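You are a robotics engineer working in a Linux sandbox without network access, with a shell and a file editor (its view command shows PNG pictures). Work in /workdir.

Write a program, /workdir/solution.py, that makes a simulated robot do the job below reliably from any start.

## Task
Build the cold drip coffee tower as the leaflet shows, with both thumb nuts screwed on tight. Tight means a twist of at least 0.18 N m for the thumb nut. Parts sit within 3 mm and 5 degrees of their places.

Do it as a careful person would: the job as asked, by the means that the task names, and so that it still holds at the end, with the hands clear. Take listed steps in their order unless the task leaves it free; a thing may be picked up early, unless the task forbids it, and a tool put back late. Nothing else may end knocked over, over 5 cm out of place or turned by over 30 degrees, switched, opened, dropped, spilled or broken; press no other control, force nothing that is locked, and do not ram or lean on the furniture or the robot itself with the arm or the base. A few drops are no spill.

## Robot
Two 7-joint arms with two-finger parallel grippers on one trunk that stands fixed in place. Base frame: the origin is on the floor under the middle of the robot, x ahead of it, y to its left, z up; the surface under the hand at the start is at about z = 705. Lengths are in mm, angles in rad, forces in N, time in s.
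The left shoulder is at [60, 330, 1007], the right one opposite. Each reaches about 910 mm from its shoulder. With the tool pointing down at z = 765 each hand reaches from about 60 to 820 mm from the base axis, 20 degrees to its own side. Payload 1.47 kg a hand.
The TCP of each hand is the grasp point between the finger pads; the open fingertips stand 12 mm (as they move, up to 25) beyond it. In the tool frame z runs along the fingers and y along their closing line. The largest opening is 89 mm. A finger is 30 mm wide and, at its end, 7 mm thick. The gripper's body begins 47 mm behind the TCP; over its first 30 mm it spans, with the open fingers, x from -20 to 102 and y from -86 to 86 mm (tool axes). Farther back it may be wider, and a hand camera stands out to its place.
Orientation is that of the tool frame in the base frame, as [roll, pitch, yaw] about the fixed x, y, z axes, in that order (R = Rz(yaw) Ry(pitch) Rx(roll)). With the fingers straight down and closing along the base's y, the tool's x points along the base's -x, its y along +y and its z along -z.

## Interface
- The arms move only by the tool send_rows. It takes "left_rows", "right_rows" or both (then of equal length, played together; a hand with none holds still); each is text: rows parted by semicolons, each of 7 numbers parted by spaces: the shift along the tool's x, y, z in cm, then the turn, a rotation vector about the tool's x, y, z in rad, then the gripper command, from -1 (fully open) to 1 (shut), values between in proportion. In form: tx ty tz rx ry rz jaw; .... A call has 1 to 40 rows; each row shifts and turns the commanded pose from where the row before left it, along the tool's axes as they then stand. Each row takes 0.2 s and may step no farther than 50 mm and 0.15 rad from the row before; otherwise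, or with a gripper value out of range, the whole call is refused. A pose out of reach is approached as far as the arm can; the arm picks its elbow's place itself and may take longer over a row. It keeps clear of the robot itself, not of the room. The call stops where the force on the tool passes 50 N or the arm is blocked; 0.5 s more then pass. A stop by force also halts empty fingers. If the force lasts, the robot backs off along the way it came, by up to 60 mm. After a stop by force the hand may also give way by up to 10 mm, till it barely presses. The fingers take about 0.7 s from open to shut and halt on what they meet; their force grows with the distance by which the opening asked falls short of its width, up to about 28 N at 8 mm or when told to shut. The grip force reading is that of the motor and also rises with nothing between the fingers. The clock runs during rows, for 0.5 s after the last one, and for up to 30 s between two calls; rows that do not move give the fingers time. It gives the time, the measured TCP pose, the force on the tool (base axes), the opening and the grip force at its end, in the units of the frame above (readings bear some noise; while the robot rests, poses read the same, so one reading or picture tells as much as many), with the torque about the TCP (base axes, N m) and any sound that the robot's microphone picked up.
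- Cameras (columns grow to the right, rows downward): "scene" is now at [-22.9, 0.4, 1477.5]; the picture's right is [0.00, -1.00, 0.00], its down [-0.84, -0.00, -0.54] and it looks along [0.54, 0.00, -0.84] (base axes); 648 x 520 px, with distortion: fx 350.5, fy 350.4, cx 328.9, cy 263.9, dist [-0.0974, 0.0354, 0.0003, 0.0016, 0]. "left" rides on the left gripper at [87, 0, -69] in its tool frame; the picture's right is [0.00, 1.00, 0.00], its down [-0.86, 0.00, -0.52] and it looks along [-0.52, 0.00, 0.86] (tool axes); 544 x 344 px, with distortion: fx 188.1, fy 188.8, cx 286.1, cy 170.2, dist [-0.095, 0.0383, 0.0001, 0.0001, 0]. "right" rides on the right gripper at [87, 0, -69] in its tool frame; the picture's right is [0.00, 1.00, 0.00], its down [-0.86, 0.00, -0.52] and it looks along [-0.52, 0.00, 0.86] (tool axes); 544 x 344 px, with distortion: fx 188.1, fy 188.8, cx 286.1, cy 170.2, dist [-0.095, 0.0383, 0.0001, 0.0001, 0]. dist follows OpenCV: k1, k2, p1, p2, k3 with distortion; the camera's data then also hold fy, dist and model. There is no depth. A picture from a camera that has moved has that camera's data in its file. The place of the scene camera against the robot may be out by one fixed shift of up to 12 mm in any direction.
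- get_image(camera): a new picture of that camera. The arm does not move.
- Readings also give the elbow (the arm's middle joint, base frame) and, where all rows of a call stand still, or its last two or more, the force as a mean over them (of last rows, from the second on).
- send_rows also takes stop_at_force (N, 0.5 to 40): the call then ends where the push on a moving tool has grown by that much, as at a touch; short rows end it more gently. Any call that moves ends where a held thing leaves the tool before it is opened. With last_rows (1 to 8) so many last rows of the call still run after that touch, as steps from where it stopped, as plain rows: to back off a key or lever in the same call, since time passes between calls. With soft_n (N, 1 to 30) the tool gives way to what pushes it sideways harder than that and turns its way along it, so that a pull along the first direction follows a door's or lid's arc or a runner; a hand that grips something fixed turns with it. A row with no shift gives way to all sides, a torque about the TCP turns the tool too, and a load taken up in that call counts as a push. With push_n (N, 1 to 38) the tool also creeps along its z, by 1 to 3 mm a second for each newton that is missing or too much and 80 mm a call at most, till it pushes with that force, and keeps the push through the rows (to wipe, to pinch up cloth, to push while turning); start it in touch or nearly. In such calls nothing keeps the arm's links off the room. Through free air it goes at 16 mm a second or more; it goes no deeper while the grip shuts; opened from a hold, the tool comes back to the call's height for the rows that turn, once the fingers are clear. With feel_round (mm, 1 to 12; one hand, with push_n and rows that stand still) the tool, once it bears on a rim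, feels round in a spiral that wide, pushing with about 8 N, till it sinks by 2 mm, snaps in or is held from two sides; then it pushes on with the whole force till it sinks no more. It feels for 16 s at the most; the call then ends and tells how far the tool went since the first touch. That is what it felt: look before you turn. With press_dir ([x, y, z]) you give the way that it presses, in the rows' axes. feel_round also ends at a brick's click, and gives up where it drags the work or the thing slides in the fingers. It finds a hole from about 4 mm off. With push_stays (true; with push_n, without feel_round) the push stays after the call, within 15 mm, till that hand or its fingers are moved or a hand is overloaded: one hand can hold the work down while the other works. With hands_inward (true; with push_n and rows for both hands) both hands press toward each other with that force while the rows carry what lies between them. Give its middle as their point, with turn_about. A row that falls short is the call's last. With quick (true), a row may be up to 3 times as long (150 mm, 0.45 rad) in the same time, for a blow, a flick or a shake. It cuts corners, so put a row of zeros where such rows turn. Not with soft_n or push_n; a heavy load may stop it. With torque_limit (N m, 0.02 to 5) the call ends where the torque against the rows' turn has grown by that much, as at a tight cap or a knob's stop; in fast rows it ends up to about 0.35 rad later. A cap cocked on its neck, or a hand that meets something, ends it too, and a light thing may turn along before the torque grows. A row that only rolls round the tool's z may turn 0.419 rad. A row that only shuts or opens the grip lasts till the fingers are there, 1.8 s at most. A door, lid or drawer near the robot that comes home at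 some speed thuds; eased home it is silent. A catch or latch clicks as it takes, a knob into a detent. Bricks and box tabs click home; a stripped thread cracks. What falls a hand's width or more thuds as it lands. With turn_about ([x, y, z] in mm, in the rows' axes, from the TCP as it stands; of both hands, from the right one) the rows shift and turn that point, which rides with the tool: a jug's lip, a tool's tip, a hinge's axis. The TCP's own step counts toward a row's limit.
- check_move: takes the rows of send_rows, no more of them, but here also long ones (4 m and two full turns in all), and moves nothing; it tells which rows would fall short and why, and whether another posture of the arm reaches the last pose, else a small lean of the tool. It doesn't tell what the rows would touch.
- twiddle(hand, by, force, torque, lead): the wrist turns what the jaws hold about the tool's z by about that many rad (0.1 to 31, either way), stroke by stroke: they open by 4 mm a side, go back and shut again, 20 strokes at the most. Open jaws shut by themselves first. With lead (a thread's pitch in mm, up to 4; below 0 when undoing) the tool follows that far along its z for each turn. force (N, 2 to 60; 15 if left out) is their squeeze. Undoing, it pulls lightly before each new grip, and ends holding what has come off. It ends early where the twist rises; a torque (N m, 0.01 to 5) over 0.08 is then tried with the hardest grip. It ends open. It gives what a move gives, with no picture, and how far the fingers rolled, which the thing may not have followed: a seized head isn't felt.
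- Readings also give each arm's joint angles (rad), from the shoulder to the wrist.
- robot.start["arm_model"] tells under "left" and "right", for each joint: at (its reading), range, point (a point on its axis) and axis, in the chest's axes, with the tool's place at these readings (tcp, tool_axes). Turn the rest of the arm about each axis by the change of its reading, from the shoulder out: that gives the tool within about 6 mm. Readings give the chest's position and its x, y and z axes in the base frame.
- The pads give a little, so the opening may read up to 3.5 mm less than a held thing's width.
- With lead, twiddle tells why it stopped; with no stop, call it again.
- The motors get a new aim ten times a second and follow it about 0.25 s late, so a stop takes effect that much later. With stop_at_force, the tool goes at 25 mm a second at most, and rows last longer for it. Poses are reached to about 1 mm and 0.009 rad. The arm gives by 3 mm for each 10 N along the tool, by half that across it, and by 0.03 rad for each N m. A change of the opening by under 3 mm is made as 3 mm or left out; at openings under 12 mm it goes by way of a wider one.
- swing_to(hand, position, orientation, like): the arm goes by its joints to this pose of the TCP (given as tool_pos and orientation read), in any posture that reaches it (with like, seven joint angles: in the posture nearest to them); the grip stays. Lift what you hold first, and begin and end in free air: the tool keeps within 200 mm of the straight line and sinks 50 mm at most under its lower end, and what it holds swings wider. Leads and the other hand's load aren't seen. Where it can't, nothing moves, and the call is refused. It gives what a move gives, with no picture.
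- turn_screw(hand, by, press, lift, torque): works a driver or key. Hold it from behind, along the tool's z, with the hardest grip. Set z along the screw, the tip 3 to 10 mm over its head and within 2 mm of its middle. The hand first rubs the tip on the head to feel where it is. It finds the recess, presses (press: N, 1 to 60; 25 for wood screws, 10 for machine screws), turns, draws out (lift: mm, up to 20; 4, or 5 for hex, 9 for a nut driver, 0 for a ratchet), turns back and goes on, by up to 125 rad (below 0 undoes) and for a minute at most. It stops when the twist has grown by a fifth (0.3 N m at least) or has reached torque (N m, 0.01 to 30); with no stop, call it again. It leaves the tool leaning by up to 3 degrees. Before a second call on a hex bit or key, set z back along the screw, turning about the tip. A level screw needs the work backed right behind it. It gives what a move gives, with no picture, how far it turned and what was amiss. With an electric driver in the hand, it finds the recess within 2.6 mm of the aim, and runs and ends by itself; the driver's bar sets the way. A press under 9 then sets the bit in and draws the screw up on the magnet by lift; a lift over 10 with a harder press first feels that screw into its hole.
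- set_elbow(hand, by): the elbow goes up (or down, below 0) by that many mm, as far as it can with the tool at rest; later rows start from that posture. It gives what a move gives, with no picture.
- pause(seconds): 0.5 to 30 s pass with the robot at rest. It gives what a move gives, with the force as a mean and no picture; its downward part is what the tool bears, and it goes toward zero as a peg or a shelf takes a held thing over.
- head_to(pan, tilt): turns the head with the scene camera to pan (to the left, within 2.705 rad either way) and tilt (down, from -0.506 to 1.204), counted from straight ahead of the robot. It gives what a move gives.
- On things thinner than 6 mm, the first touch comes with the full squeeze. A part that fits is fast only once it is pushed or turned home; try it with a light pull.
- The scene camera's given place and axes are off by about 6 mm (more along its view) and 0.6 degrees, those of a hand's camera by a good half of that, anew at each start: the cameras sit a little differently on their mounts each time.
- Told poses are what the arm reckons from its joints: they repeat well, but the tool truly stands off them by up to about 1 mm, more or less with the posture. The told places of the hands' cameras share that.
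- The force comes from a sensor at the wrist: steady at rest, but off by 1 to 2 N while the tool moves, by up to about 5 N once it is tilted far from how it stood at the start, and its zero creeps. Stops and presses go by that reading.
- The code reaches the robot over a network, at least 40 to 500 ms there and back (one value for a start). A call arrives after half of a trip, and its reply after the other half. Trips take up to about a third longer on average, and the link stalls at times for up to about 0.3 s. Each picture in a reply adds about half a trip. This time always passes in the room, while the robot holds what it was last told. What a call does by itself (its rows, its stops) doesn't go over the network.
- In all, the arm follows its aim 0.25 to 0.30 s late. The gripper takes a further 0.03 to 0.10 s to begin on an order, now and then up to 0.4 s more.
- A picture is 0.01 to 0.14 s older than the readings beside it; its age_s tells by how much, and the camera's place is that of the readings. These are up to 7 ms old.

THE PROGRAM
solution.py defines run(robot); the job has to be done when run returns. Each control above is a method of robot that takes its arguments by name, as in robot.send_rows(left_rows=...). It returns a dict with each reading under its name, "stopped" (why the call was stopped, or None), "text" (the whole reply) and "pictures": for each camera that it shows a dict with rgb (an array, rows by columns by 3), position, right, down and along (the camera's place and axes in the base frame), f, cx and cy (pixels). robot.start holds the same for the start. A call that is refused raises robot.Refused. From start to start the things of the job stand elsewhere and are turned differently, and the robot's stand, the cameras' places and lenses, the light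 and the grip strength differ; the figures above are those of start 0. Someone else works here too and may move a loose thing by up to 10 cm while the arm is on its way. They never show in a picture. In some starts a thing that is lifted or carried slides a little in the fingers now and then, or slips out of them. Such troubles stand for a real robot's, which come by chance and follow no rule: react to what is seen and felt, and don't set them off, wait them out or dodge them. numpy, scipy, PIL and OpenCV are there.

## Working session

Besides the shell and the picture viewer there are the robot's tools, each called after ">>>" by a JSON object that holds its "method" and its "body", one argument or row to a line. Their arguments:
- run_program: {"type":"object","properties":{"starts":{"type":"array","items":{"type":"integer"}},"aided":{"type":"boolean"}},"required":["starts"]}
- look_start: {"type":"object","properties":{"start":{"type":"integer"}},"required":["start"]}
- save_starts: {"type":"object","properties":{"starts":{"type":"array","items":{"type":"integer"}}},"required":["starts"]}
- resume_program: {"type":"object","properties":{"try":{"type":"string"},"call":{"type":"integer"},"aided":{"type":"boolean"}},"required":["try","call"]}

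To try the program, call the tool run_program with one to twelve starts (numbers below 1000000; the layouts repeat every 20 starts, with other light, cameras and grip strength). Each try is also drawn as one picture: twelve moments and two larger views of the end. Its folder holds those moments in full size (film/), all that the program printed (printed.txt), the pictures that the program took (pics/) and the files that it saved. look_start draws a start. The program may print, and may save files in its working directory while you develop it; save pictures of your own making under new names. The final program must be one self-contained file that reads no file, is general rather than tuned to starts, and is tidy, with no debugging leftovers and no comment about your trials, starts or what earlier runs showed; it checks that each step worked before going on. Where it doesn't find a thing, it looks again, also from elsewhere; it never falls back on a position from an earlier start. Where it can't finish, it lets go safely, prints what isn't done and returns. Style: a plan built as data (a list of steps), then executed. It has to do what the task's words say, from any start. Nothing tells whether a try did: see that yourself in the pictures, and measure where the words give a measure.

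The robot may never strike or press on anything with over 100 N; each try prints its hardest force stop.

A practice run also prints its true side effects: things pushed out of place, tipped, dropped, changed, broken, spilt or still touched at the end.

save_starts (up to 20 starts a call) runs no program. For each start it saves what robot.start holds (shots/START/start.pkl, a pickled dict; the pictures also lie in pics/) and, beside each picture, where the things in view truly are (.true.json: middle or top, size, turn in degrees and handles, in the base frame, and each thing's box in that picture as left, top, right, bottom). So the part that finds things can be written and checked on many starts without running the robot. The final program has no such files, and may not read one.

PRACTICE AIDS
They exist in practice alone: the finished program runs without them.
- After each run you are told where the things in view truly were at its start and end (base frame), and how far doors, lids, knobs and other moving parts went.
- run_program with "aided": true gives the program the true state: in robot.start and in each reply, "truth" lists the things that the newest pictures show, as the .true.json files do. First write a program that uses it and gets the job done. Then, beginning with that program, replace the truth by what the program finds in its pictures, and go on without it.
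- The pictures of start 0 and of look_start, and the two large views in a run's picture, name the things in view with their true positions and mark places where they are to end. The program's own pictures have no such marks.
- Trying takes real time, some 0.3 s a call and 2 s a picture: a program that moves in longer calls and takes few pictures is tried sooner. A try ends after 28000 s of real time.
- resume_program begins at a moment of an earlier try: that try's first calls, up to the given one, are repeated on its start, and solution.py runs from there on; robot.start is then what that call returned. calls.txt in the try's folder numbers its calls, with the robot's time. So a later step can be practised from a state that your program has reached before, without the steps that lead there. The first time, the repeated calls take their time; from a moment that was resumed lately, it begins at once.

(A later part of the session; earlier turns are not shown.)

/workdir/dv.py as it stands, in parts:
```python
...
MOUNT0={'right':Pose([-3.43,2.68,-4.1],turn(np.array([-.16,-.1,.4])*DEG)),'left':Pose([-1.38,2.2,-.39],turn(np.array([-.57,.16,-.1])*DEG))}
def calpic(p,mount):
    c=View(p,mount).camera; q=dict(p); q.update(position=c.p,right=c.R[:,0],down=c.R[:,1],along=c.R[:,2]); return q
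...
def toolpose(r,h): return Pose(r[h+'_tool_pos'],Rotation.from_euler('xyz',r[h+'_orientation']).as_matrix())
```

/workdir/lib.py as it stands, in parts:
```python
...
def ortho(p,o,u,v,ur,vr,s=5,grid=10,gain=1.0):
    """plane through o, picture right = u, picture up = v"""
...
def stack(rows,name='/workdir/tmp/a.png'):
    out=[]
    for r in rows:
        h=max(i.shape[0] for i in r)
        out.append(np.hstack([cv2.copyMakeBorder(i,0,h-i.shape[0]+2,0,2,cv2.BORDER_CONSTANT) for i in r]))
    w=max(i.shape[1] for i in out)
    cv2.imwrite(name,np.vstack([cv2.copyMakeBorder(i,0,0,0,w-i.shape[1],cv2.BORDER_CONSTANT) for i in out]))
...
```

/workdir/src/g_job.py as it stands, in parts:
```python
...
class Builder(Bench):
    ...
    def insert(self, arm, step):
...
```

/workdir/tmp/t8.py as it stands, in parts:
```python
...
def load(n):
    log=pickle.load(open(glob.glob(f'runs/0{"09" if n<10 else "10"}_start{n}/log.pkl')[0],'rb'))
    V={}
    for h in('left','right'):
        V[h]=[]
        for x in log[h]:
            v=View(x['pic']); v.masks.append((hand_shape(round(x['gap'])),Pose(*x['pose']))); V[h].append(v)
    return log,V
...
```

```bash
cd /workdir; wc -l src/*.py; sed -n '/== drip jug/,/== second long/p' runs/011_start1/trace.txt | sed 's/np.float64//g' | cut -c1-170
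```

```text
  210 src/a_geom.py
   61 src/b_parts.py
  144 src/c_vision.py
  123 src/d_search.py
  119 src/e_arm.py
  201 src/f_bench.py
  230 src/g_job.py
 1088 total
== drip jug at call 45
  choose ('left', 30, 14, -1)
   46 send r [ 380.9 -371.9 1090.1] F[-0.1  0.1  0.3] T[-10. -30.   0.] gap 88.8 j6 1.3 el 1269   
   47 swin r [ 380.  -372.7 1090.1] F[0.1 0.2 0.2] T[-10.   0.   0.] gap 88.8 j6 1.3 el 1269   
   48 send l [534.1 190.2 899.1] F[-0.1  0.  -0.3] T[ 10. -60. -20.] gap 88.8 j6 0.3 el 1301   
   49 send l [534.1 190.7 899. ] F[ 0.1  0.1 -0.1] T[  0. -10. -20.] gap 68.0 j6 0.3 el 1301   
   50 look
  track drip jug True moved [-0.4  0.3  0.5] [540.6 193.2 709.6] y8.9 t[-0.6 -0.1] [(0.67), (0.67), (0.17)]
   51 send l [533.3 191.3 829.2] F[ 0.1  0.  -0.3] T[ 20. -30. -10.] gap 68.0 j6 0.5 el 1278 {'stop_at_force': 6}  
   52 look
  track drip jug True moved [-0.3 -0.1  0.2] [540.3 193.1 709.9] y12.4 t[-0.5 -0.1] [(0.65), (0.66), (0.18)]
   53 send l [533.9 191.4 800.3] F[-0.1 -0.2 -0.2] T[ 50. -40.  20.] gap 68.0 j6 0.6 el 1263 {'stop_at_force': 6}  
   54 look
  track drip jug True moved [-0.2 -0.2  0.1] [540.1 192.9 709.9] y22.5 t[-0.4  0. ] [(0.58), (0.58), (0.19)]
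   55 send l [533.9 191.8 800.5] F[-0.1  0.  -0.1] T[ 30. -30.   0.] gap 52.0 j6 0.5 el 1263   
   56 send l [533.4 191.8 825.4] F[ 0.1 -0.1 -1.2] T[ 40. -30. -10.] gap 52.0 j6 0.5 el 1275   
   57 send l [534.4 191.  949.5] F[ 0.1  0.2 -1.3] T[ 10. -30. -20.] gap 52.0 j6 0.4 el 1299   
   58 send l [383.7  27.8 948. ] F[-0.3  0.3 -1.1] T[-10. -50. -40.] gap 52.0 j6 0.5 el 1279   
   59 send l [384.2  28.8 865.1] F[-0.2  0.  -0.9] T[ 40. -20. -10.] gap 52.0 j6 0.2 el 1282   
   60 look
  held d [-0.5 -0.1 -0.1] [ 0.2  0.1 -0.1] is [389.4  28.5 774.4] y-1.3 t[0.2 0.1] [(0.5)]
  seat d [-0.1 -0.1  0.1] [459.7  27.  723.9] y88.9 t[0. 0.] 
   61 send l [455.2  27.6 865.2] F[-0.2  0.  -1.4] T[ 30. -60. -20.] gap 52.0 j6 0.2 el 1281   
   62 send l [455.   27.6 839.2] F[ 0.   0.1 -0.9] T[ 10. -20. -10.] gap 52.0 j6 0.1 el 1272   
   63 look
  held d [-0.1  0.   0. ] [ 0.   0.1 -0. ] is [460.3  27.1 748.9] y-1.3 t[0.3 0. ] [(0.61)]
  seat d [ 0.1 -0.1  0.1] [459.8  27.  724. ] y88.7 t[0. 0.] 
   64 send l [453.5  27.2 839.1] F[-0.1  0.  -1.2] T[ 30. -40. -10.] gap 52.0 j6 0.1 el 1271   
   65 send l [454.   27.2 827.5] F[-0.2  0.  -1. ] T[ 30. -30. -10.] gap 52.0 j6 0.1 el 1267   
   66 look
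  held d [-0.   0.1  0. ] [ 0.1  0.  -0. ] is [459.8  26.9 736.9] y-1.3 t[-0.2  0. ] [(0.62)]
  seat d [-0.1  0.1  0. ] [459.7  27.  724. ] y88.7 t[0. 0.] 
   67 send l [454.   27.2 822.6] F[-0.2  0.3 -1.4] T[  0. -70. -40.] gap 52.0 j6 0.1 el 1265   
  lined up, off [ 0.1 -0.2  0. ]
   68 send l [454.   26.8 815.4] F[-0.5 -0.2 -0.9] T[ 60. -60.   0.] gap 52.0 j6 0.1 el 1262 {'stop_at_force': 3}  
  lowered to 0.8 for 1 
   69 send l [454.2  26.8 814.2] F[-0.9  0.2  0.2] T[ 10. -90. -40.] gap 52.0 j6 0.1 el 1261 {'stop_at_force': 3} stopped in row 5 (left hand): the force on the tool chan
  lowered to -0.4 for -2.5 STOP
   70 send l [454.1  26.7 814.2] F[-0.7  0.  -0.2] T[  30. -110.  -30.] gap 62.0 j6 0.1 el 1261   
   71 send l [454.1  27.2 858.8] F[-0.4  0.1  0. ] T[ 20. -60. -30.] gap 62.0 j6 0.2 el 1278   
   72 send l [454.1  27.1 858.8] F[-0.3  0.2 -0.3] T[  0. -70. -40.] gap 88.8 j6 0.2 el 1278   
   73 look
  placed [460.1  26.5 723.9] y-0.9 t[-0.2 -0. ] off [ 0.4 -0.5 -0.2] [(0.65)]
== jug funnel at call 73
  choose ('left', 30, 11, -16)
   74 send l [454.3  26.8 888.2] F[-0.1  0.1  0. ] T[ 30. -30. -20.] gap 88.8 j6 0.3 el 1285   
   75 send l [351.4 197.9 887.9] F[-0.2  0.1 -0.2] T[ 10. -60. -20.] gap 88.8 j6 0.4 el 1243   
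   76 send l [351.6 198.9 838.6] F[ 0.   0.2 -0.4] T[ 20. -40. -20.] gap 88.8 j6 0.4 el 1295   
   77 send l [351.5 199.  838.6] F[-0.1  0.2 -0.3] T[ 10. -50. -30.] gap 70.0 j6 0.4 el 1295   
   78 look
  track jug funnel True moved [-0.4 -0.2 -0.8] [357.7 200.4 708.2] y8.3 t[-1.3 -1.8] [(0.41), (0.4), (0.05)]
   79 send l [351.4 197.7 767.6] F[-0.3  0.1 -0.2] T[ 20. -70. -30.] gap 70.0 j6 0.4 el 1303 {'stop_at_force': 6}  
   80 look
  track jug funnel True moved [-0.2  0.1  0. ] [357.5 200.5 708.2] y10.8 t[-1. -2.] [(0.35), (0.35), (0.03)]
   81 send l [351.2 198.2 738.7] F[ 0.  -0.2  0. ] T[ 50. -10.  20.] gap 70.0 j6 0.4 el 1295 {'stop_at_force': 6}  
   82 look
  track jug funnel True moved [-0.3 -0.1  0.1] [357.2 200.4 708.3] y5.3 t[-0.6 -1.9] [(0.32), (0.32), (0.06)]
   83 send l [351.1 198.3 738.9] F[ 0.  -0.1 -0.1] T[ 20. -20.   0.] gap 54.0 j6 0.4 el 1295   
   84 send l [350.7 198.3 763.8] F[-0.2 -0.2 -0.7] T[ 60. -60. -10.] gap 54.0 j6 0.4 el 1302   
   85 send l [351.8 198.  890.2] F[ 0.5  0.1 -0.6] T[ 20.  20. -10.] gap 54.0 j6 0.6 el 1272   
   86 send l [386.3  46.6 888.6] F[ 0.  -0.1 -0.7] T[ 50. -30. -20.] gap 54.0 j6 0.3 el 1305   
   87 send l [387.8  47.8 880.1] F[-0.3  0.1 -0.6] T[ 20. -60. -20.] gap 54.0 j6 0.3 el 1305   
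   88 look
  held d [-0.6 -0.3  0.7] [0.1 0.5 0. ] is [393.1  46.1 849.7] y-15.8 t[ 0.5 -0.2] [(0.35)]
  seat d [-0.  -0.  -0.1] [459.9  26.5 796.8] y-0.9 t[0. 0.] 
   89 send l [454.5  28.8 880. ] F[-0.1  0.  -0.6] T[ 40. -50. -30.] gap 54.0 j6 0.2 el 1299   
   90 send l [453.7  28.9 853.4] F[-0.3  0.1 -0.2] T[ 30. -40. -40.] gap 54.0 j6 0.2 el 1294   
   91 look
  held d [-0.1  0.1 -0.1] [0.  0.4 0.1] is [459.6  27.  823.2] y-15.7 t[0.2 0.2] [(0.4)]
  seat d [-0.  0. -0.] [459.9  26.5 796.8] y-0.9 t[0. 0.] 
   92 send l [453.9  28.  854.7] F[-0.2  0.1 -1. ] T[ 10. -70. -40.] gap 54.0 j6 0.2 el 1294   
   93 send l [453.8  27.8 841.3] F[-0.4  0.1 -0.4] T[ 40. -50. -10.] gap 54.0 j6 0.2 el 1291   
   94 look
  held d [-0. -0. -0.] [-0.   0.2  0. ] is [459.3  26.2 810.4] y-16.1 t[ 0.4 -0.2] [(0.34)]
  seat d [ 0.  -0.1 -0.2] [459.9  26.4 796.6] y-0.9 t[0. 0.] 
   95 send l [454.9  27.9 837.3] F[-0.3 -0.1 -0.7] T[ 50. -80. -10.] gap 54.0 j6 0.2 el 1289   
  lined up, off [ 0.5 -0.1 -0.1]
   96 send l [454.5  28.  830.7] F[ 0.1 -0.3 -0.2] T[ 80.  20. -10.] gap 54.0 j6 0.1 el 1288 {'stop_at_force': 3}  
  lowered to 3.3 for 3 
   97 send l [454.6  27.8 826.6] F[ 0.4 -0.6  2. ] T[120. -70. -30.] gap 54.0 j6 0.1 el 1286 {'stop_at_force': 3}  
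  lowered to -0.8 for -2.5 
   98 send l [454.6  28.  824.5] F[-0.2 -0.3 -0.5] T[ 70. -70.   0.] gap 64.0 j6 0.1 el 1286   
   99 send l [454.4  28.6 870.2] F[ 0.2  0.1 -0.5] T[ 20. -20. -50.] gap 64.0 j6 0.2 el 1297   
   100 send l [454.5  28.6 870.2] F[ 0.1  0.2 -0.2] T[ 20.   0. -50.] gap 88.8 j6 0.2 el 1297   
   101 look
  placed [460.4  26.5 796. ] y-16.1 t[-0. -0.] off [ 0.5  0.1 -0.5] [(0.49)]
== first long post at call 101
  choose ('right', 0, 82, 89)
   102 send l [454.2  28.8 887.7] F[-0.5 -0.1 -0.7] T[  50. -120.  -10.] gap 88.8 j6 0.2 el 1300   
   103 send l [ 378.8  426.4 1089.3] F[-0.3  0.   0.1] T[ 10. -60.   0.] gap 88.8 j6 1.4 el 1240   
   104 swin l [ 380.5  426.5 1089.4] F[ 0.  -0.1 -0.2] T[ 40. -10.   0.] gap 88.8 j6 1.3 el 1275   
   105 send r [ 526.3 -252.4  981.4] F[-0.3  0.2  0.6] T[-20. -40.   0.] gap 88.8 j6 1.1 el 1300   
   106 send r [ 526.2 -252.4  981.5] F[-0.2  0.1  0.4] T[-20. -40.   0.] gap 40.5 j6 1.1 el 1300   
   107 look
  track first long post True moved [-0.3 -0.3  0.3] [ 525.5 -252.7  708. ] y82.4 t[-0.  -0.1] [(0.28), (0.23), (0.26)]
   108 send r [ 526.5 -252.3  911.5] F[-0.1  0.1  0.6] T[-10. -30.   0.] gap 40.5 j6 0.9 el 1296 {'stop_at_force': 6}  
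   109 look
  track first long post True moved [-0.2 -0.3  0.8] [ 525.3 -253.   708.8] y83.0 t[-0.1  0. ] [(0.38), (0.18), (0.27)]
   110 send r [ 525.9 -252.2  841.2] F[0.  0.1 0.5] T[-10. -20.   0.] gap 40.5 j6 0.8 el 1285 {'stop_at_force': 6}  
   111 look
  track first long post True moved [-0.1 -0.2 -0.1] [ 525.2 -253.2  708.7] y82.6 t[-0.1  0. ] [(0.46), (0.28), (0.21)]
   112 send r [ 525.9 -252.2  841.5] F[0.  0.  0.6] T[-10. -30.   0.] gap 24.0 j6 0.8 el 1285   
   113 send r [ 526.2 -252.5  865.8] F[-0.2  0.   0. ] T[  0. -40.   0.] gap 24.0 j6 0.8 el 1290   
   114 send r [ 526.1 -252.4 1024. ] F[-0.1  0.  -0.1] T[  0. -20.   0.] gap 24.0 j6 1.3 el 1301   
   115 send r [ 458.6  -41.5 1022.3] F[-0.1  0.   0.1] T[  0. -30. -10.] gap 24.0 j6 1.3 el 1297   
   116 send r [459.4 -42.1 906.5] F[-0.1  0.1  0.1] T[-10. -20.   0.] gap 24.0 j6 1.0 el 1289   
   117 look
  held d [ 0.3 -0.4  0.9] [ 0.2 -0.2 -0.1] is [458.9 -43.9 775. ] y88.6 t[-0.1 -0.2] [(0.63)]
  seat d [ 0.1 -0.  -0.2] [458.2 -43.  715.1] y88.6 t[0. 0.] 
   118 send r [458.7 -41.2 906.7] F[-0.1  0.   0.1] T[ 10. -30.   0.] gap 24.0 j6 1.0 el 1289   
   119 send r [459.2 -40.5 881.8] F[ 0.   0.2 -0.1] T[-30. -10.   0.] gap 24.0 j6 0.9 el 1286   
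   120 look
  held d [-0.3 -0.2  0.5] [-0.3  0.2 -0. ] is [458.8 -42.2 750. ] y88.6 t[-0.   0.1] [(0.55)]
  seat d [ 0.2  0.1 -0.2] [458.4 -42.9 715. ] y88.7 t[0. 0.] 
   121 send r [458.3 -41.6 881.5] F[-0.1  0.1  0. ] T[-10. -20.   0.] gap 24.0 j6 0.9 el 1286   
   122 send r [458.3 -41.7 868.3] F[0.1 0.1 0. ] T[-10.   0. -10.] gap 24.0 j6 0.9 el 1284   
   123 look
  held d [-0.  -0.   0.2] [-0.1 -0.  -0. ] is [457.7 -43.6 736.9] y88.5 t[-0.   0.1] [(0.57)]
  seat d [ 0.1  0.1 -0.1] [458.5 -42.8 714.8] y88.7 t[0. 0.] 
   124 send r [459.5 -40.5 863.8] F[ 0.   0.  -0.1] T[0. 0. 0.] gap 24.0 j6 0.8 el 1282   
  lined up, off [0.4 0.4 0.5]
   125 send r [459.5 -41.2 859.2] F[-0.3 -0.3  0.8] T[-60. -10.  10.] gap 24.0 j6 0.8 el 1281 {'stop_at_force': 3} stopped in row 8 (right hand): the force on the tool ch
  lowered to 12.9 for 10 STOP
   126 send r [459.8 -40.8 863.4] F[ 0.   0.1 -0.1] T[-10. -10.   0.] gap 24.0 j6 0.8 el 1282   
  lined up, off [-0.3  0.1  0.1]
   127 send r [459.7 -41.  859.3] F[-0.2 -0.2  0.6] T[-40.  10.  10.] gap 24.0 j6 0.8 el 1281 {'stop_at_force': 3} stopped in row 8 (right hand): the force on the tool ch
  lowered to 13.0 for 10 STOP
   128 send r [459.6 -40.8 863.3] F[ 0.   0.1 -0.2] T[-10. -20. -10.] gap 24.0 j6 0.8 el 1282   
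   129 send r [458.7 -40.7 863. ] F[-0.1  0.  -0.2] T[  0. -20. -10.] gap 24.0 j6 0.8 el 1282   
  lined up, off [ 0.4  0.2 -0.3]
   130 send r [458.7 -41.  856.3] F[-0.1 -0.2  0.3] T[-40. -40.   0.] gap 24.0 j6 0.8 el 1281 {'stop_at_force': 3}  
  lowered to 10.0 for 10 
   131 send r [458.8 -40.5 851. ] F[ 0.4 -0.8 -0.1] T[-110.  -90.   10.] gap 24.0 j6 0.8 el 1280 {'stop_at_force': 5}  
  lowered to 4.8 for 4.5 
   132 send r [458.7 -41.1 846.5] F[-0.1  0.   0.6] T[-20. -60.   0.] gap 24.0 j6 0.8 el 1279 {'stop_at_force': 3} stopped in row 8 (right hand): the force on the tool ch
  lowered to 0.2 for -2.5 STOP
   133 send r [458.7 -41.1 846.4] F[-0.3  0.1  0.6] T[-20. -50.   0.] gap 34.0 j6 0.8 el 1279   
   134 send r [458.6 -40.5 891.2] F[-0.1  0.2  0.3] T[-30. -20.   0.] gap 34.0 j6 0.9 el 1287   
   135 send r [458.6 -40.5 890.9] F[-0.1  0.2  0.4] T[-20. -30.   0.] gap 88.8 j6 0.9 el 1287   
   136 look
  placed [457.8 -43.  714.5] y88.0 t[0.  0.3] off [-0.7 -0.1 -0.3] [(0.5)]
== second long post at call 136
```

```bash
cd /workdir; grep -m2 -o "stopped in row.*" runs/011_start1/trace.txt; cat > tmp/t15.py <<'E'
import sys; sys.path.insert(0,'/workdir')
from dv import *
L,R=pickle.load(open('runs/007_start0/log.pkl','rb'))
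ims=[]
for x in L:
    if x['tag'].startswith('long post side') or x['tag'].startswith('short post side') or x['tag'].startswith('thumb nut side'):
        p=calpic(x['pic'],MOUNT0['left']); tool=toolpose(x['r'],'right')
        z0={'l':850-710,'s':795-709,'t':736-709}[x['tag'][0]]
        o=tool.p-[0,0,z0]
        ims.append(ortho(p,o,[1,0,0],[0,0,1],(-25,25),(-12,38),s=8,grid=5,gain=1.5))
        if x['tag'][0]=='l' and x['tag'].endswith('e0'): ims.append(ortho(p,o,[1,0,0],[0,0,1],(-25,25),(125,175),s=8,grid=5,gain=1.5))
stack([ims[:4],ims[4:]])
E
python3 tmp/t15.py
```

```text
stopped in row 5 (left hand): the force on the tool changed by as much as was asked; the commanded pose now lies on the row's line, as far along as the tool got 
stopped in row 8 (right hand): the force on the tool changed by as much as was asked; the commanded pose now lies on the row's line, as far along as the tool got 
```

View /workdir/tmp/a.png

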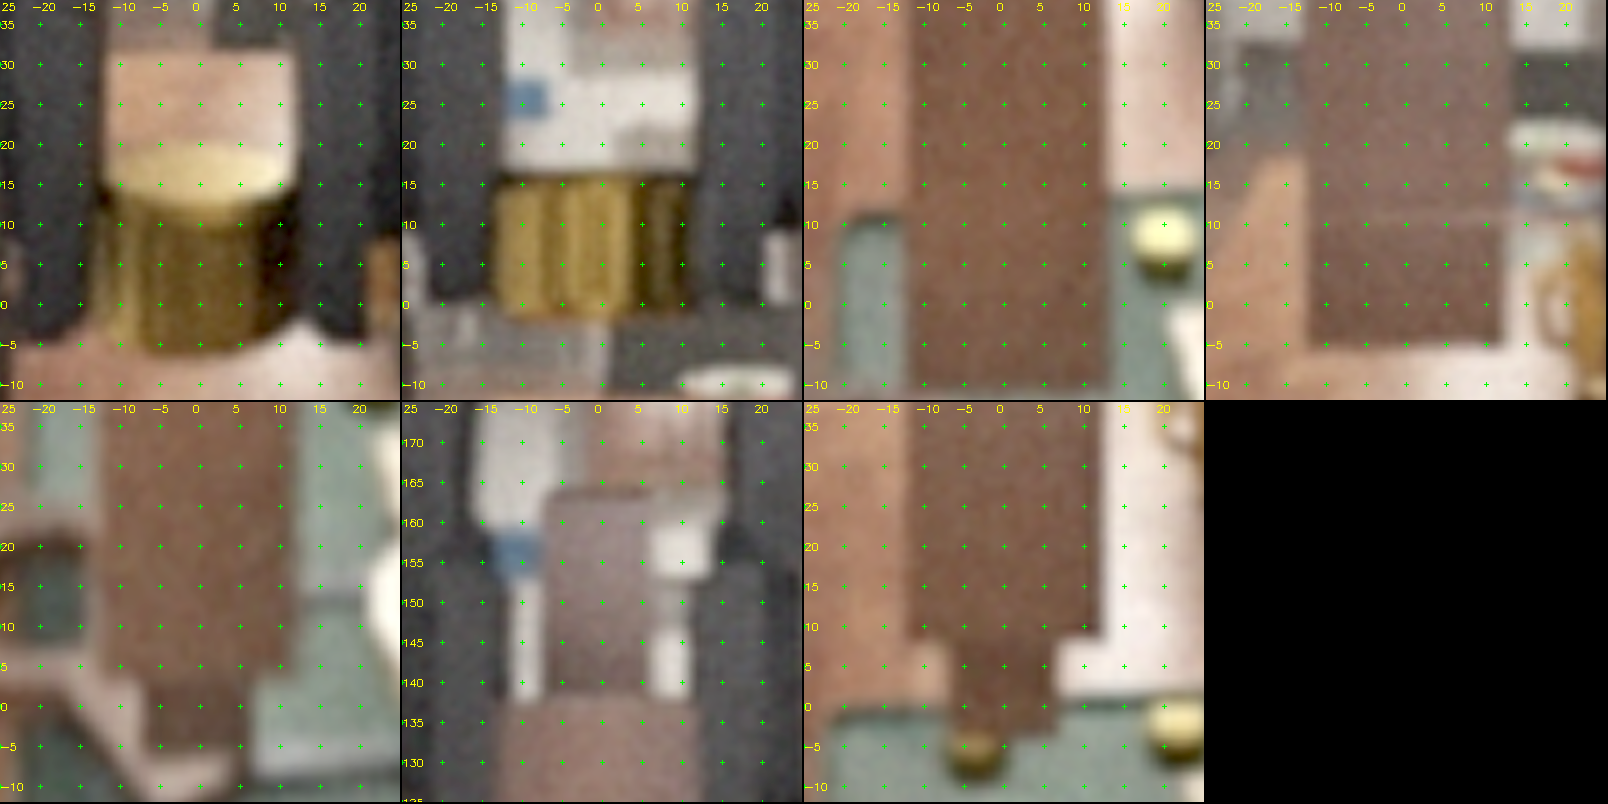

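```bash
cd /workdir && ls && wc -l src/*.py dev/*.py && cat src/a_geom.py src/b_parts.py
```

```text
build.py
dev
dev_motion.py
dv.py
lib.py
mont.py
pics
runs
shots
solution.py
src
start0
tmp
  210 src/a_geom.py
   61 src/b_parts.py
  144 src/c_vision.py
  123 src/d_search.py
  119 src/e_arm.py
  201 src/f_bench.py
  230 src/g_job.py
   20 dev/survey.py
   76 dev/trace.py
 1184 total
"""Builds the cold drip coffee tower of the leaflet.

Every part has a shape model. The hand cameras are calibrated on the tower's base; after that a
part is found by fitting its model's edges to pictures: where it lies, how it sits in the fingers
and where it has been put. PLAN lists the leaflet's steps; run() works through them.
Lengths are in mm, angles in rad, forces in N.
"""
from dataclasses import dataclass, field
from functools import cache

import cv2
import numpy as np
from scipy.optimize import least_squares
from scipy.spatial.transform import Rotation

UP = np.array([0.0, 0.0, 1.0])
DEG = np.pi / 180


class Trouble(Exception):
    """A step cannot be finished."""


class Setback(Trouble):
    """A step has to be begun again."""


class Slipped(Setback):
    """The part has left the fingers."""


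# ---------------------------------------------------------------- poses

def turn(vector):
    return Rotation.from_rotvec(np.array(vector, float)).as_matrix()


def turn_of(matrix):
    return Rotation.from_matrix(matrix).as_rotvec()


def wrap(angle, period=2 * np.pi):
    return (angle + period / 2) % period - period / 2


def norm(vectors):
    return np.linalg.norm(vectors, axis=-1)


def unit(vectors):
    return vectors / np.maximum(norm(vectors), 1e-9)[..., None]


class Pose:
    """A frame: its origin p and its axes, the columns of R."""

    def __init__(self, p=(0, 0, 0), R=np.eye(3)):
        self.p, self.R = np.array(p, float), np.array(R, float)

    def __matmul__(self, other):
        return Pose(self.place(other.p), self.R @ other.R)

    def place(self, points):
        return np.asarray(points, float) @ self.R.T + self.p

    def local(self, points):
        return (np.asarray(points, float) - self.p) @ self.R

    def inverse(self):
        return Pose(-self.p @ self.R, self.R.T)

    def moved(self, shift, spin=(0, 0, 0)):
        return Pose(self.p + shift, turn(spin) @ self.R)

    @property
    def yaw(self):
        return np.arctan2(self.R[1, 0], self.R[0, 0])

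    @property
    def tilt(self):
        return np.arccos(min(1.0, abs(self.R[2, 2])))


def upright(p, yaw=0.0):
    return Pose(p, turn(UP * yaw))


# ---------------------------------------------------------------- shapes

class Box:
    """A block of the given width and depth about (x, y), between two heights."""

    def __init__(self, width, depth, low, high, x=0.0, y=0.0):
        self.middle = np.array([x, y, (low + high) / 2])
        self.half = np.array([width, depth, high - low]) / 2

    def distance(self, points):
        over = np.abs(points - self.middle) - self.half
        return norm(np.maximum(over, 0)) + np.minimum(over.max(-1), 0)

    def creases(self, step):
        for axis in range(3):
            count = max(5, int(2 * self.half[axis] / step))
            along = np.linspace(-1, 1, count) * max(self.half[axis] - 1.5, 0.5 * self.half[axis])
            tangent = np.eye(3)[axis]
            for a, b in ((1, 1), (1, -1), (-1, 1), (-1, -1)):
                corner = self.middle + np.roll([0, a, b], axis) * self.half
                yield corner + along[:, None] * tangent, np.tile(tangent, (count, 1))

    def outlines(self, eye, step):
        return ()


class Round:
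    """A body of revolution about z; its section is a polygon of (radius, height) corners."""
    CELL, RIM = 0.25, 4.0

    def __init__(self, *section):
        self.section = np.array(section, float)
        self.low = np.array([0, self.section[:, 1].min()]) - self.RIM
        self.high = self.section.max(0) + self.RIM
        corners = np.where(self.section[:, :1] > 0, self.section, self.section - [self.RIM, 0])
        solid = np.zeros(np.ceil((self.high - self.low) / self.CELL).astype(int)[::-1] + 1, np.uint8)
        cv2.fillPoly(solid, [np.round((corners - self.low) / self.CELL).astype(np.int32)], 1)
        outside, inside = (cv2.distanceTransform(m, cv2.DIST_L2, 5) for m in (1 - solid, solid))
        self.table = (outside - np.maximum(inside - 1, 0)) * self.CELL

    def distance(self, points):
        flat = np.stack([np.hypot(points[..., 0], points[..., 1]), points[..., 2]], -1)
        near = np.clip(flat, self.low, self.high)
        cell = np.round((near - self.low) / self.CELL).astype(int)
        return self.table[cell[..., 1], cell[..., 0]] + norm(flat - near)

    def creases(self, step):
        for radius, height in self.section[self.section[:, 0] > 0]:
            a = np.linspace(0, 2 * np.pi, max(16, int(2 * np.pi * radius / step)), endpoint=False)
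            yield (np.stack([radius * np.cos(a), radius * np.sin(a), 0 * a + height], 1),
                   np.stack([-np.sin(a), np.cos(a), 0 * a], 1))

    def outlines(self, eye, step):
        """The lines along which the eye's rays graze the walls."""
        away, facing = max(np.hypot(eye[0], eye[1]), 1e-6), np.arctan2(eye[1], eye[0])
        for (r0, z0), (r1, z1) in zip(self.section, np.roll(self.section, -1, 0)):
            if z1 - z0 < 2 or max(r0, r1) == 0:
                continue
            cosine = (r0 + (r1 - r0) * (eye[2] - z0) / (z1 - z0)) / away
            if abs(cosine) >= 1:
                continue
            count = max(3, int(np.hypot(r1 - r0, z1 - z0) / step * 1.5))
            share = (np.arange(count)[:, None] + 0.5) / count
            for a in facing + np.arccos(cosine) * np.array([-1, 1]):
                start, end = (np.array([r * np.cos(a), r * np.sin(a), z]) for r, z in ((r0, z0), (r1, z1)))
                yield start + share * (end - start), np.tile(unit(end - start), (count, 1))


def disc(radius, low, high):
    return Round((0, low), (radius, low), (radius, high), (0, high))


class Shape:
    """Solids less cuts, with the edges that a camera can see of them."""

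    def __init__(self, solids, cuts=(), step=3.0):
        self.solids, self.cuts, self.step = solids, cuts, step
        lines = [line for body in (*solids, *cuts) for line in body.creases(step)]
        points, tangents = (np.vstack(column) for column in zip(*lines))
        # A real crease has neither half nor all or none of its surroundings inside the shape.
        side = unit(np.cross(tangents, [0.3, 0.5, 0.8]))
        a = np.linspace(0, 2 * np.pi, 32, endpoint=False)[:, None, None]
        around = points + 0.9 * (np.cos(a) * side + np.sin(a) * np.cross(tangents, side))
        filled = (self.distance(around) < 0).mean(0)
        real = (abs(filled - 0.5) > 0.07) & (abs(filled - 0.5) < 0.45)
        self.points, self.tangents = points[real], tangents[real]
        self.middle = (self.points.min(0) + self.points.max(0)) / 2
        self.reach = norm(self.points - self.middle).max() + 2
        self.height = self.points[:, 2].max()
        cloud = np.random.default_rng(0).uniform(self.points.min(0), self.points.max(0), (4000, 3))
        self.core = cloud[self.distance(cloud) < -0.7][:60]

    def distance(self, points):
        gap = np.min([body.distance(points) for body in self.solids], 0)
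        for cut in self.cuts:
            gap = np.maximum(gap, 0.02 - cut.distance(points))
        return gap

    def hides(self, points, eye, margin=-0.35):
        """Which of the points are out of the eye's sight behind this shape."""
        ways, lengths = unit(eye - points), norm(eye - points)
        along = ((self.middle - points) * ways).sum(1)
        spare = self.reach ** 2 - norm(self.middle - points) ** 2 + along ** 2
        hidden = np.zeros(len(points), bool)
        live = np.flatnonzero(spare > 0)
        half = np.sqrt(spare[live])
        at, end = np.maximum(along[live] - half, 1.0), np.minimum(along[live] + half, lengths[live])
        while len(live):
            gap = self.distance(points[live] + at[:, None] * ways[live])
            hidden[live] = (gap < margin) & (at < end)
            at = at + np.maximum(gap, 1.2)
            going = ~hidden[live] & (at < end)
            live, at, end = live[going], at[going], end[going]
        return hidden

    def edges(self, eye):
        """Points and tangents of the creases and outlines that show from the eye."""
        lines = [(self.points, self.tangents)]
        lines += [line for body in self.solids for line in body.outlines(eye, self.step)]
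        points, tangents = (np.vstack(column) for column in zip(*lines))
        shown = ~self.hides(points, eye) & (self.distance(points) < 0.5)
        return points[shown], tangents[shown]


def shelf(outer, inner, hole):
    return Shape([Box(176, 32, 0, 12), disc(outer, 0, 12)],
                 [disc(inner, 0, 12), Box(hole, hole, 0, 12, -70), Box(hole, hole, 0, 12, 70)])


def stopper(flange, plug, mouth, hole):
    return Shape([Round((hole, 0), (plug, 0), (plug, 7), (flange, 7), (flange, 20), (mouth, 20), (hole, 5))])


@dataclass(eq=False)
class Kind:
    """What is known of a sort of part. Its origin is the middle of its underside."""
    shape: Shape
    tone: tuple             # mean and spread of red/green, blue/green and lightness, against the base's grey
    spread: tuple
    grip: tuple = ()        # width, the height that the pads take, how far the fingertips reach past it
    pitches: tuple = (30, 40, 20)       # leans of the hand to choose from, degrees
    period: float = 0.0     # the turn that leaves it the same; 0 if it is round


BASE = Kind(Shape([Box(200, 124, 0, 24)],
                  [disc(42.5, 19, 24), Box(15.5, 15.5, 9, 24, -70), Box(15.5, 15.5, 9, 24, 70)]),
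            (0, 0, 0), (.08, .08, .35), period=np.pi)
LONG_POST = Kind(Shape([Box(24, 24, 14, 139), Box(14, 14, 0, 165)]),
                 (.33, -.28, -.42), (.1, .08, .35), (24, 122, 14), (0, 15, 25), np.pi / 2)
SHORT_POST = Kind(Shape([Box(24, 24, 0, 85), disc(3, 85, 107)]),
                  (.28, -.27, -.52), (.1, .08, .35), (24, 66, 14), (0, 15, 25), np.pi / 2)
CUP_SHELF = Kind(shelf(39, 27.5, 15.5), (.27, -.19, -.1), (.09, .06, .35), (78, 12, 10), (0,), np.pi)
FLASK_SHELF = Kind(shelf(36, 24.5, 10), (.08, -.17, .65), (.06, .08, .3), (72, 12, 10), (0,), np.pi)
NUT = Kind(Shape([Round((0, 0), (13, 0), (13, 16.5), (11.5, 18), (0, 18))], step=2),
           (.21, -.74, .05), (.12, .2, .6), (26, 18, 12), (0,))
JUG = Kind(Shape([Round((0, 0), (41, 0), (41, 44), (26, 62), (26, 80), (23, 80), (23, 60), (0, 60))]),
           (-.07, -.01, .5), (.06, .04, .4), (52, 79, 9))
FLASK = Kind(Shape([Round((0, 0), (23.5, 0), (23.5, 20), (41, 36), (41, 68), (26, 86), (26, 104), (23, 104),
                          (23, 84), (0, 84))]),
             (-.07, -.01, .5), (.06, .04, .4), (52, 103, 9))
CUP = Kind(Shape([Round((0, 0), (26.5, 0), (26.5, 28), (31, 28), (31, 32), (26.5, 32), (26.5, 64), (24.5, 64),
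                        (24.5, 3), (0, 3))]),
           (-.01, -.05, -.4), (.1, .07, .45), (53, 55, 12))
FUNNEL = Kind(stopper(27, 22, 20, 2.5), (-.01, -.01, -.55), (.06, .05, .3), (54, 20, 9))
CUP_LID = Kind(stopper(27.5, 23.5, 17.5, 2.5), (.02, -.05, .72), (.05, .05, .3), (55, 20, 9))
FLASK_LID = Kind(stopper(27, 22, 11, 11), (.66, -.22, -.05), (.14, .08, .4), (54, 20, 9))
SIEVE = Kind(Shape([Round((0, 0), (22.5, 0), (22.5, 3), (2, 3), (2, 34), (7, 34), (7, 50), (0, 50))], step=2),
             (0, -.02, .05), (.07, .05, .5), (14, 50, 8), (0, 8))
NEEDLE = Kind(Shape([Round((0, 0), (3, 4), (3, 114), (7, 114), (7, 132), (0, 132))], step=2),
              (.12, -.5, 0), (.14, .3, .5), (14, 126, 10))


def finger_reach(gap):
    """How far the fingertips stand beyond the TCP."""
    return 25 - 13 * (max(gap - 22, 0) / 67) ** 2


@cache
def hand_shape(gap):
    reach = finger_reach(gap)
    fingers = [Box(32, 15, -50, reach + 1, 0, side * (gap / 2 + 6)) for side in (-1, 1)]
    links = [Box(26, 50, -90, reach - 36, 0, side * (gap / 2 + 22)) for side in (-1, 1)]
    return Shape([Box(56, 108, -160, -45, 8), *fingers, *links], step=30)
```

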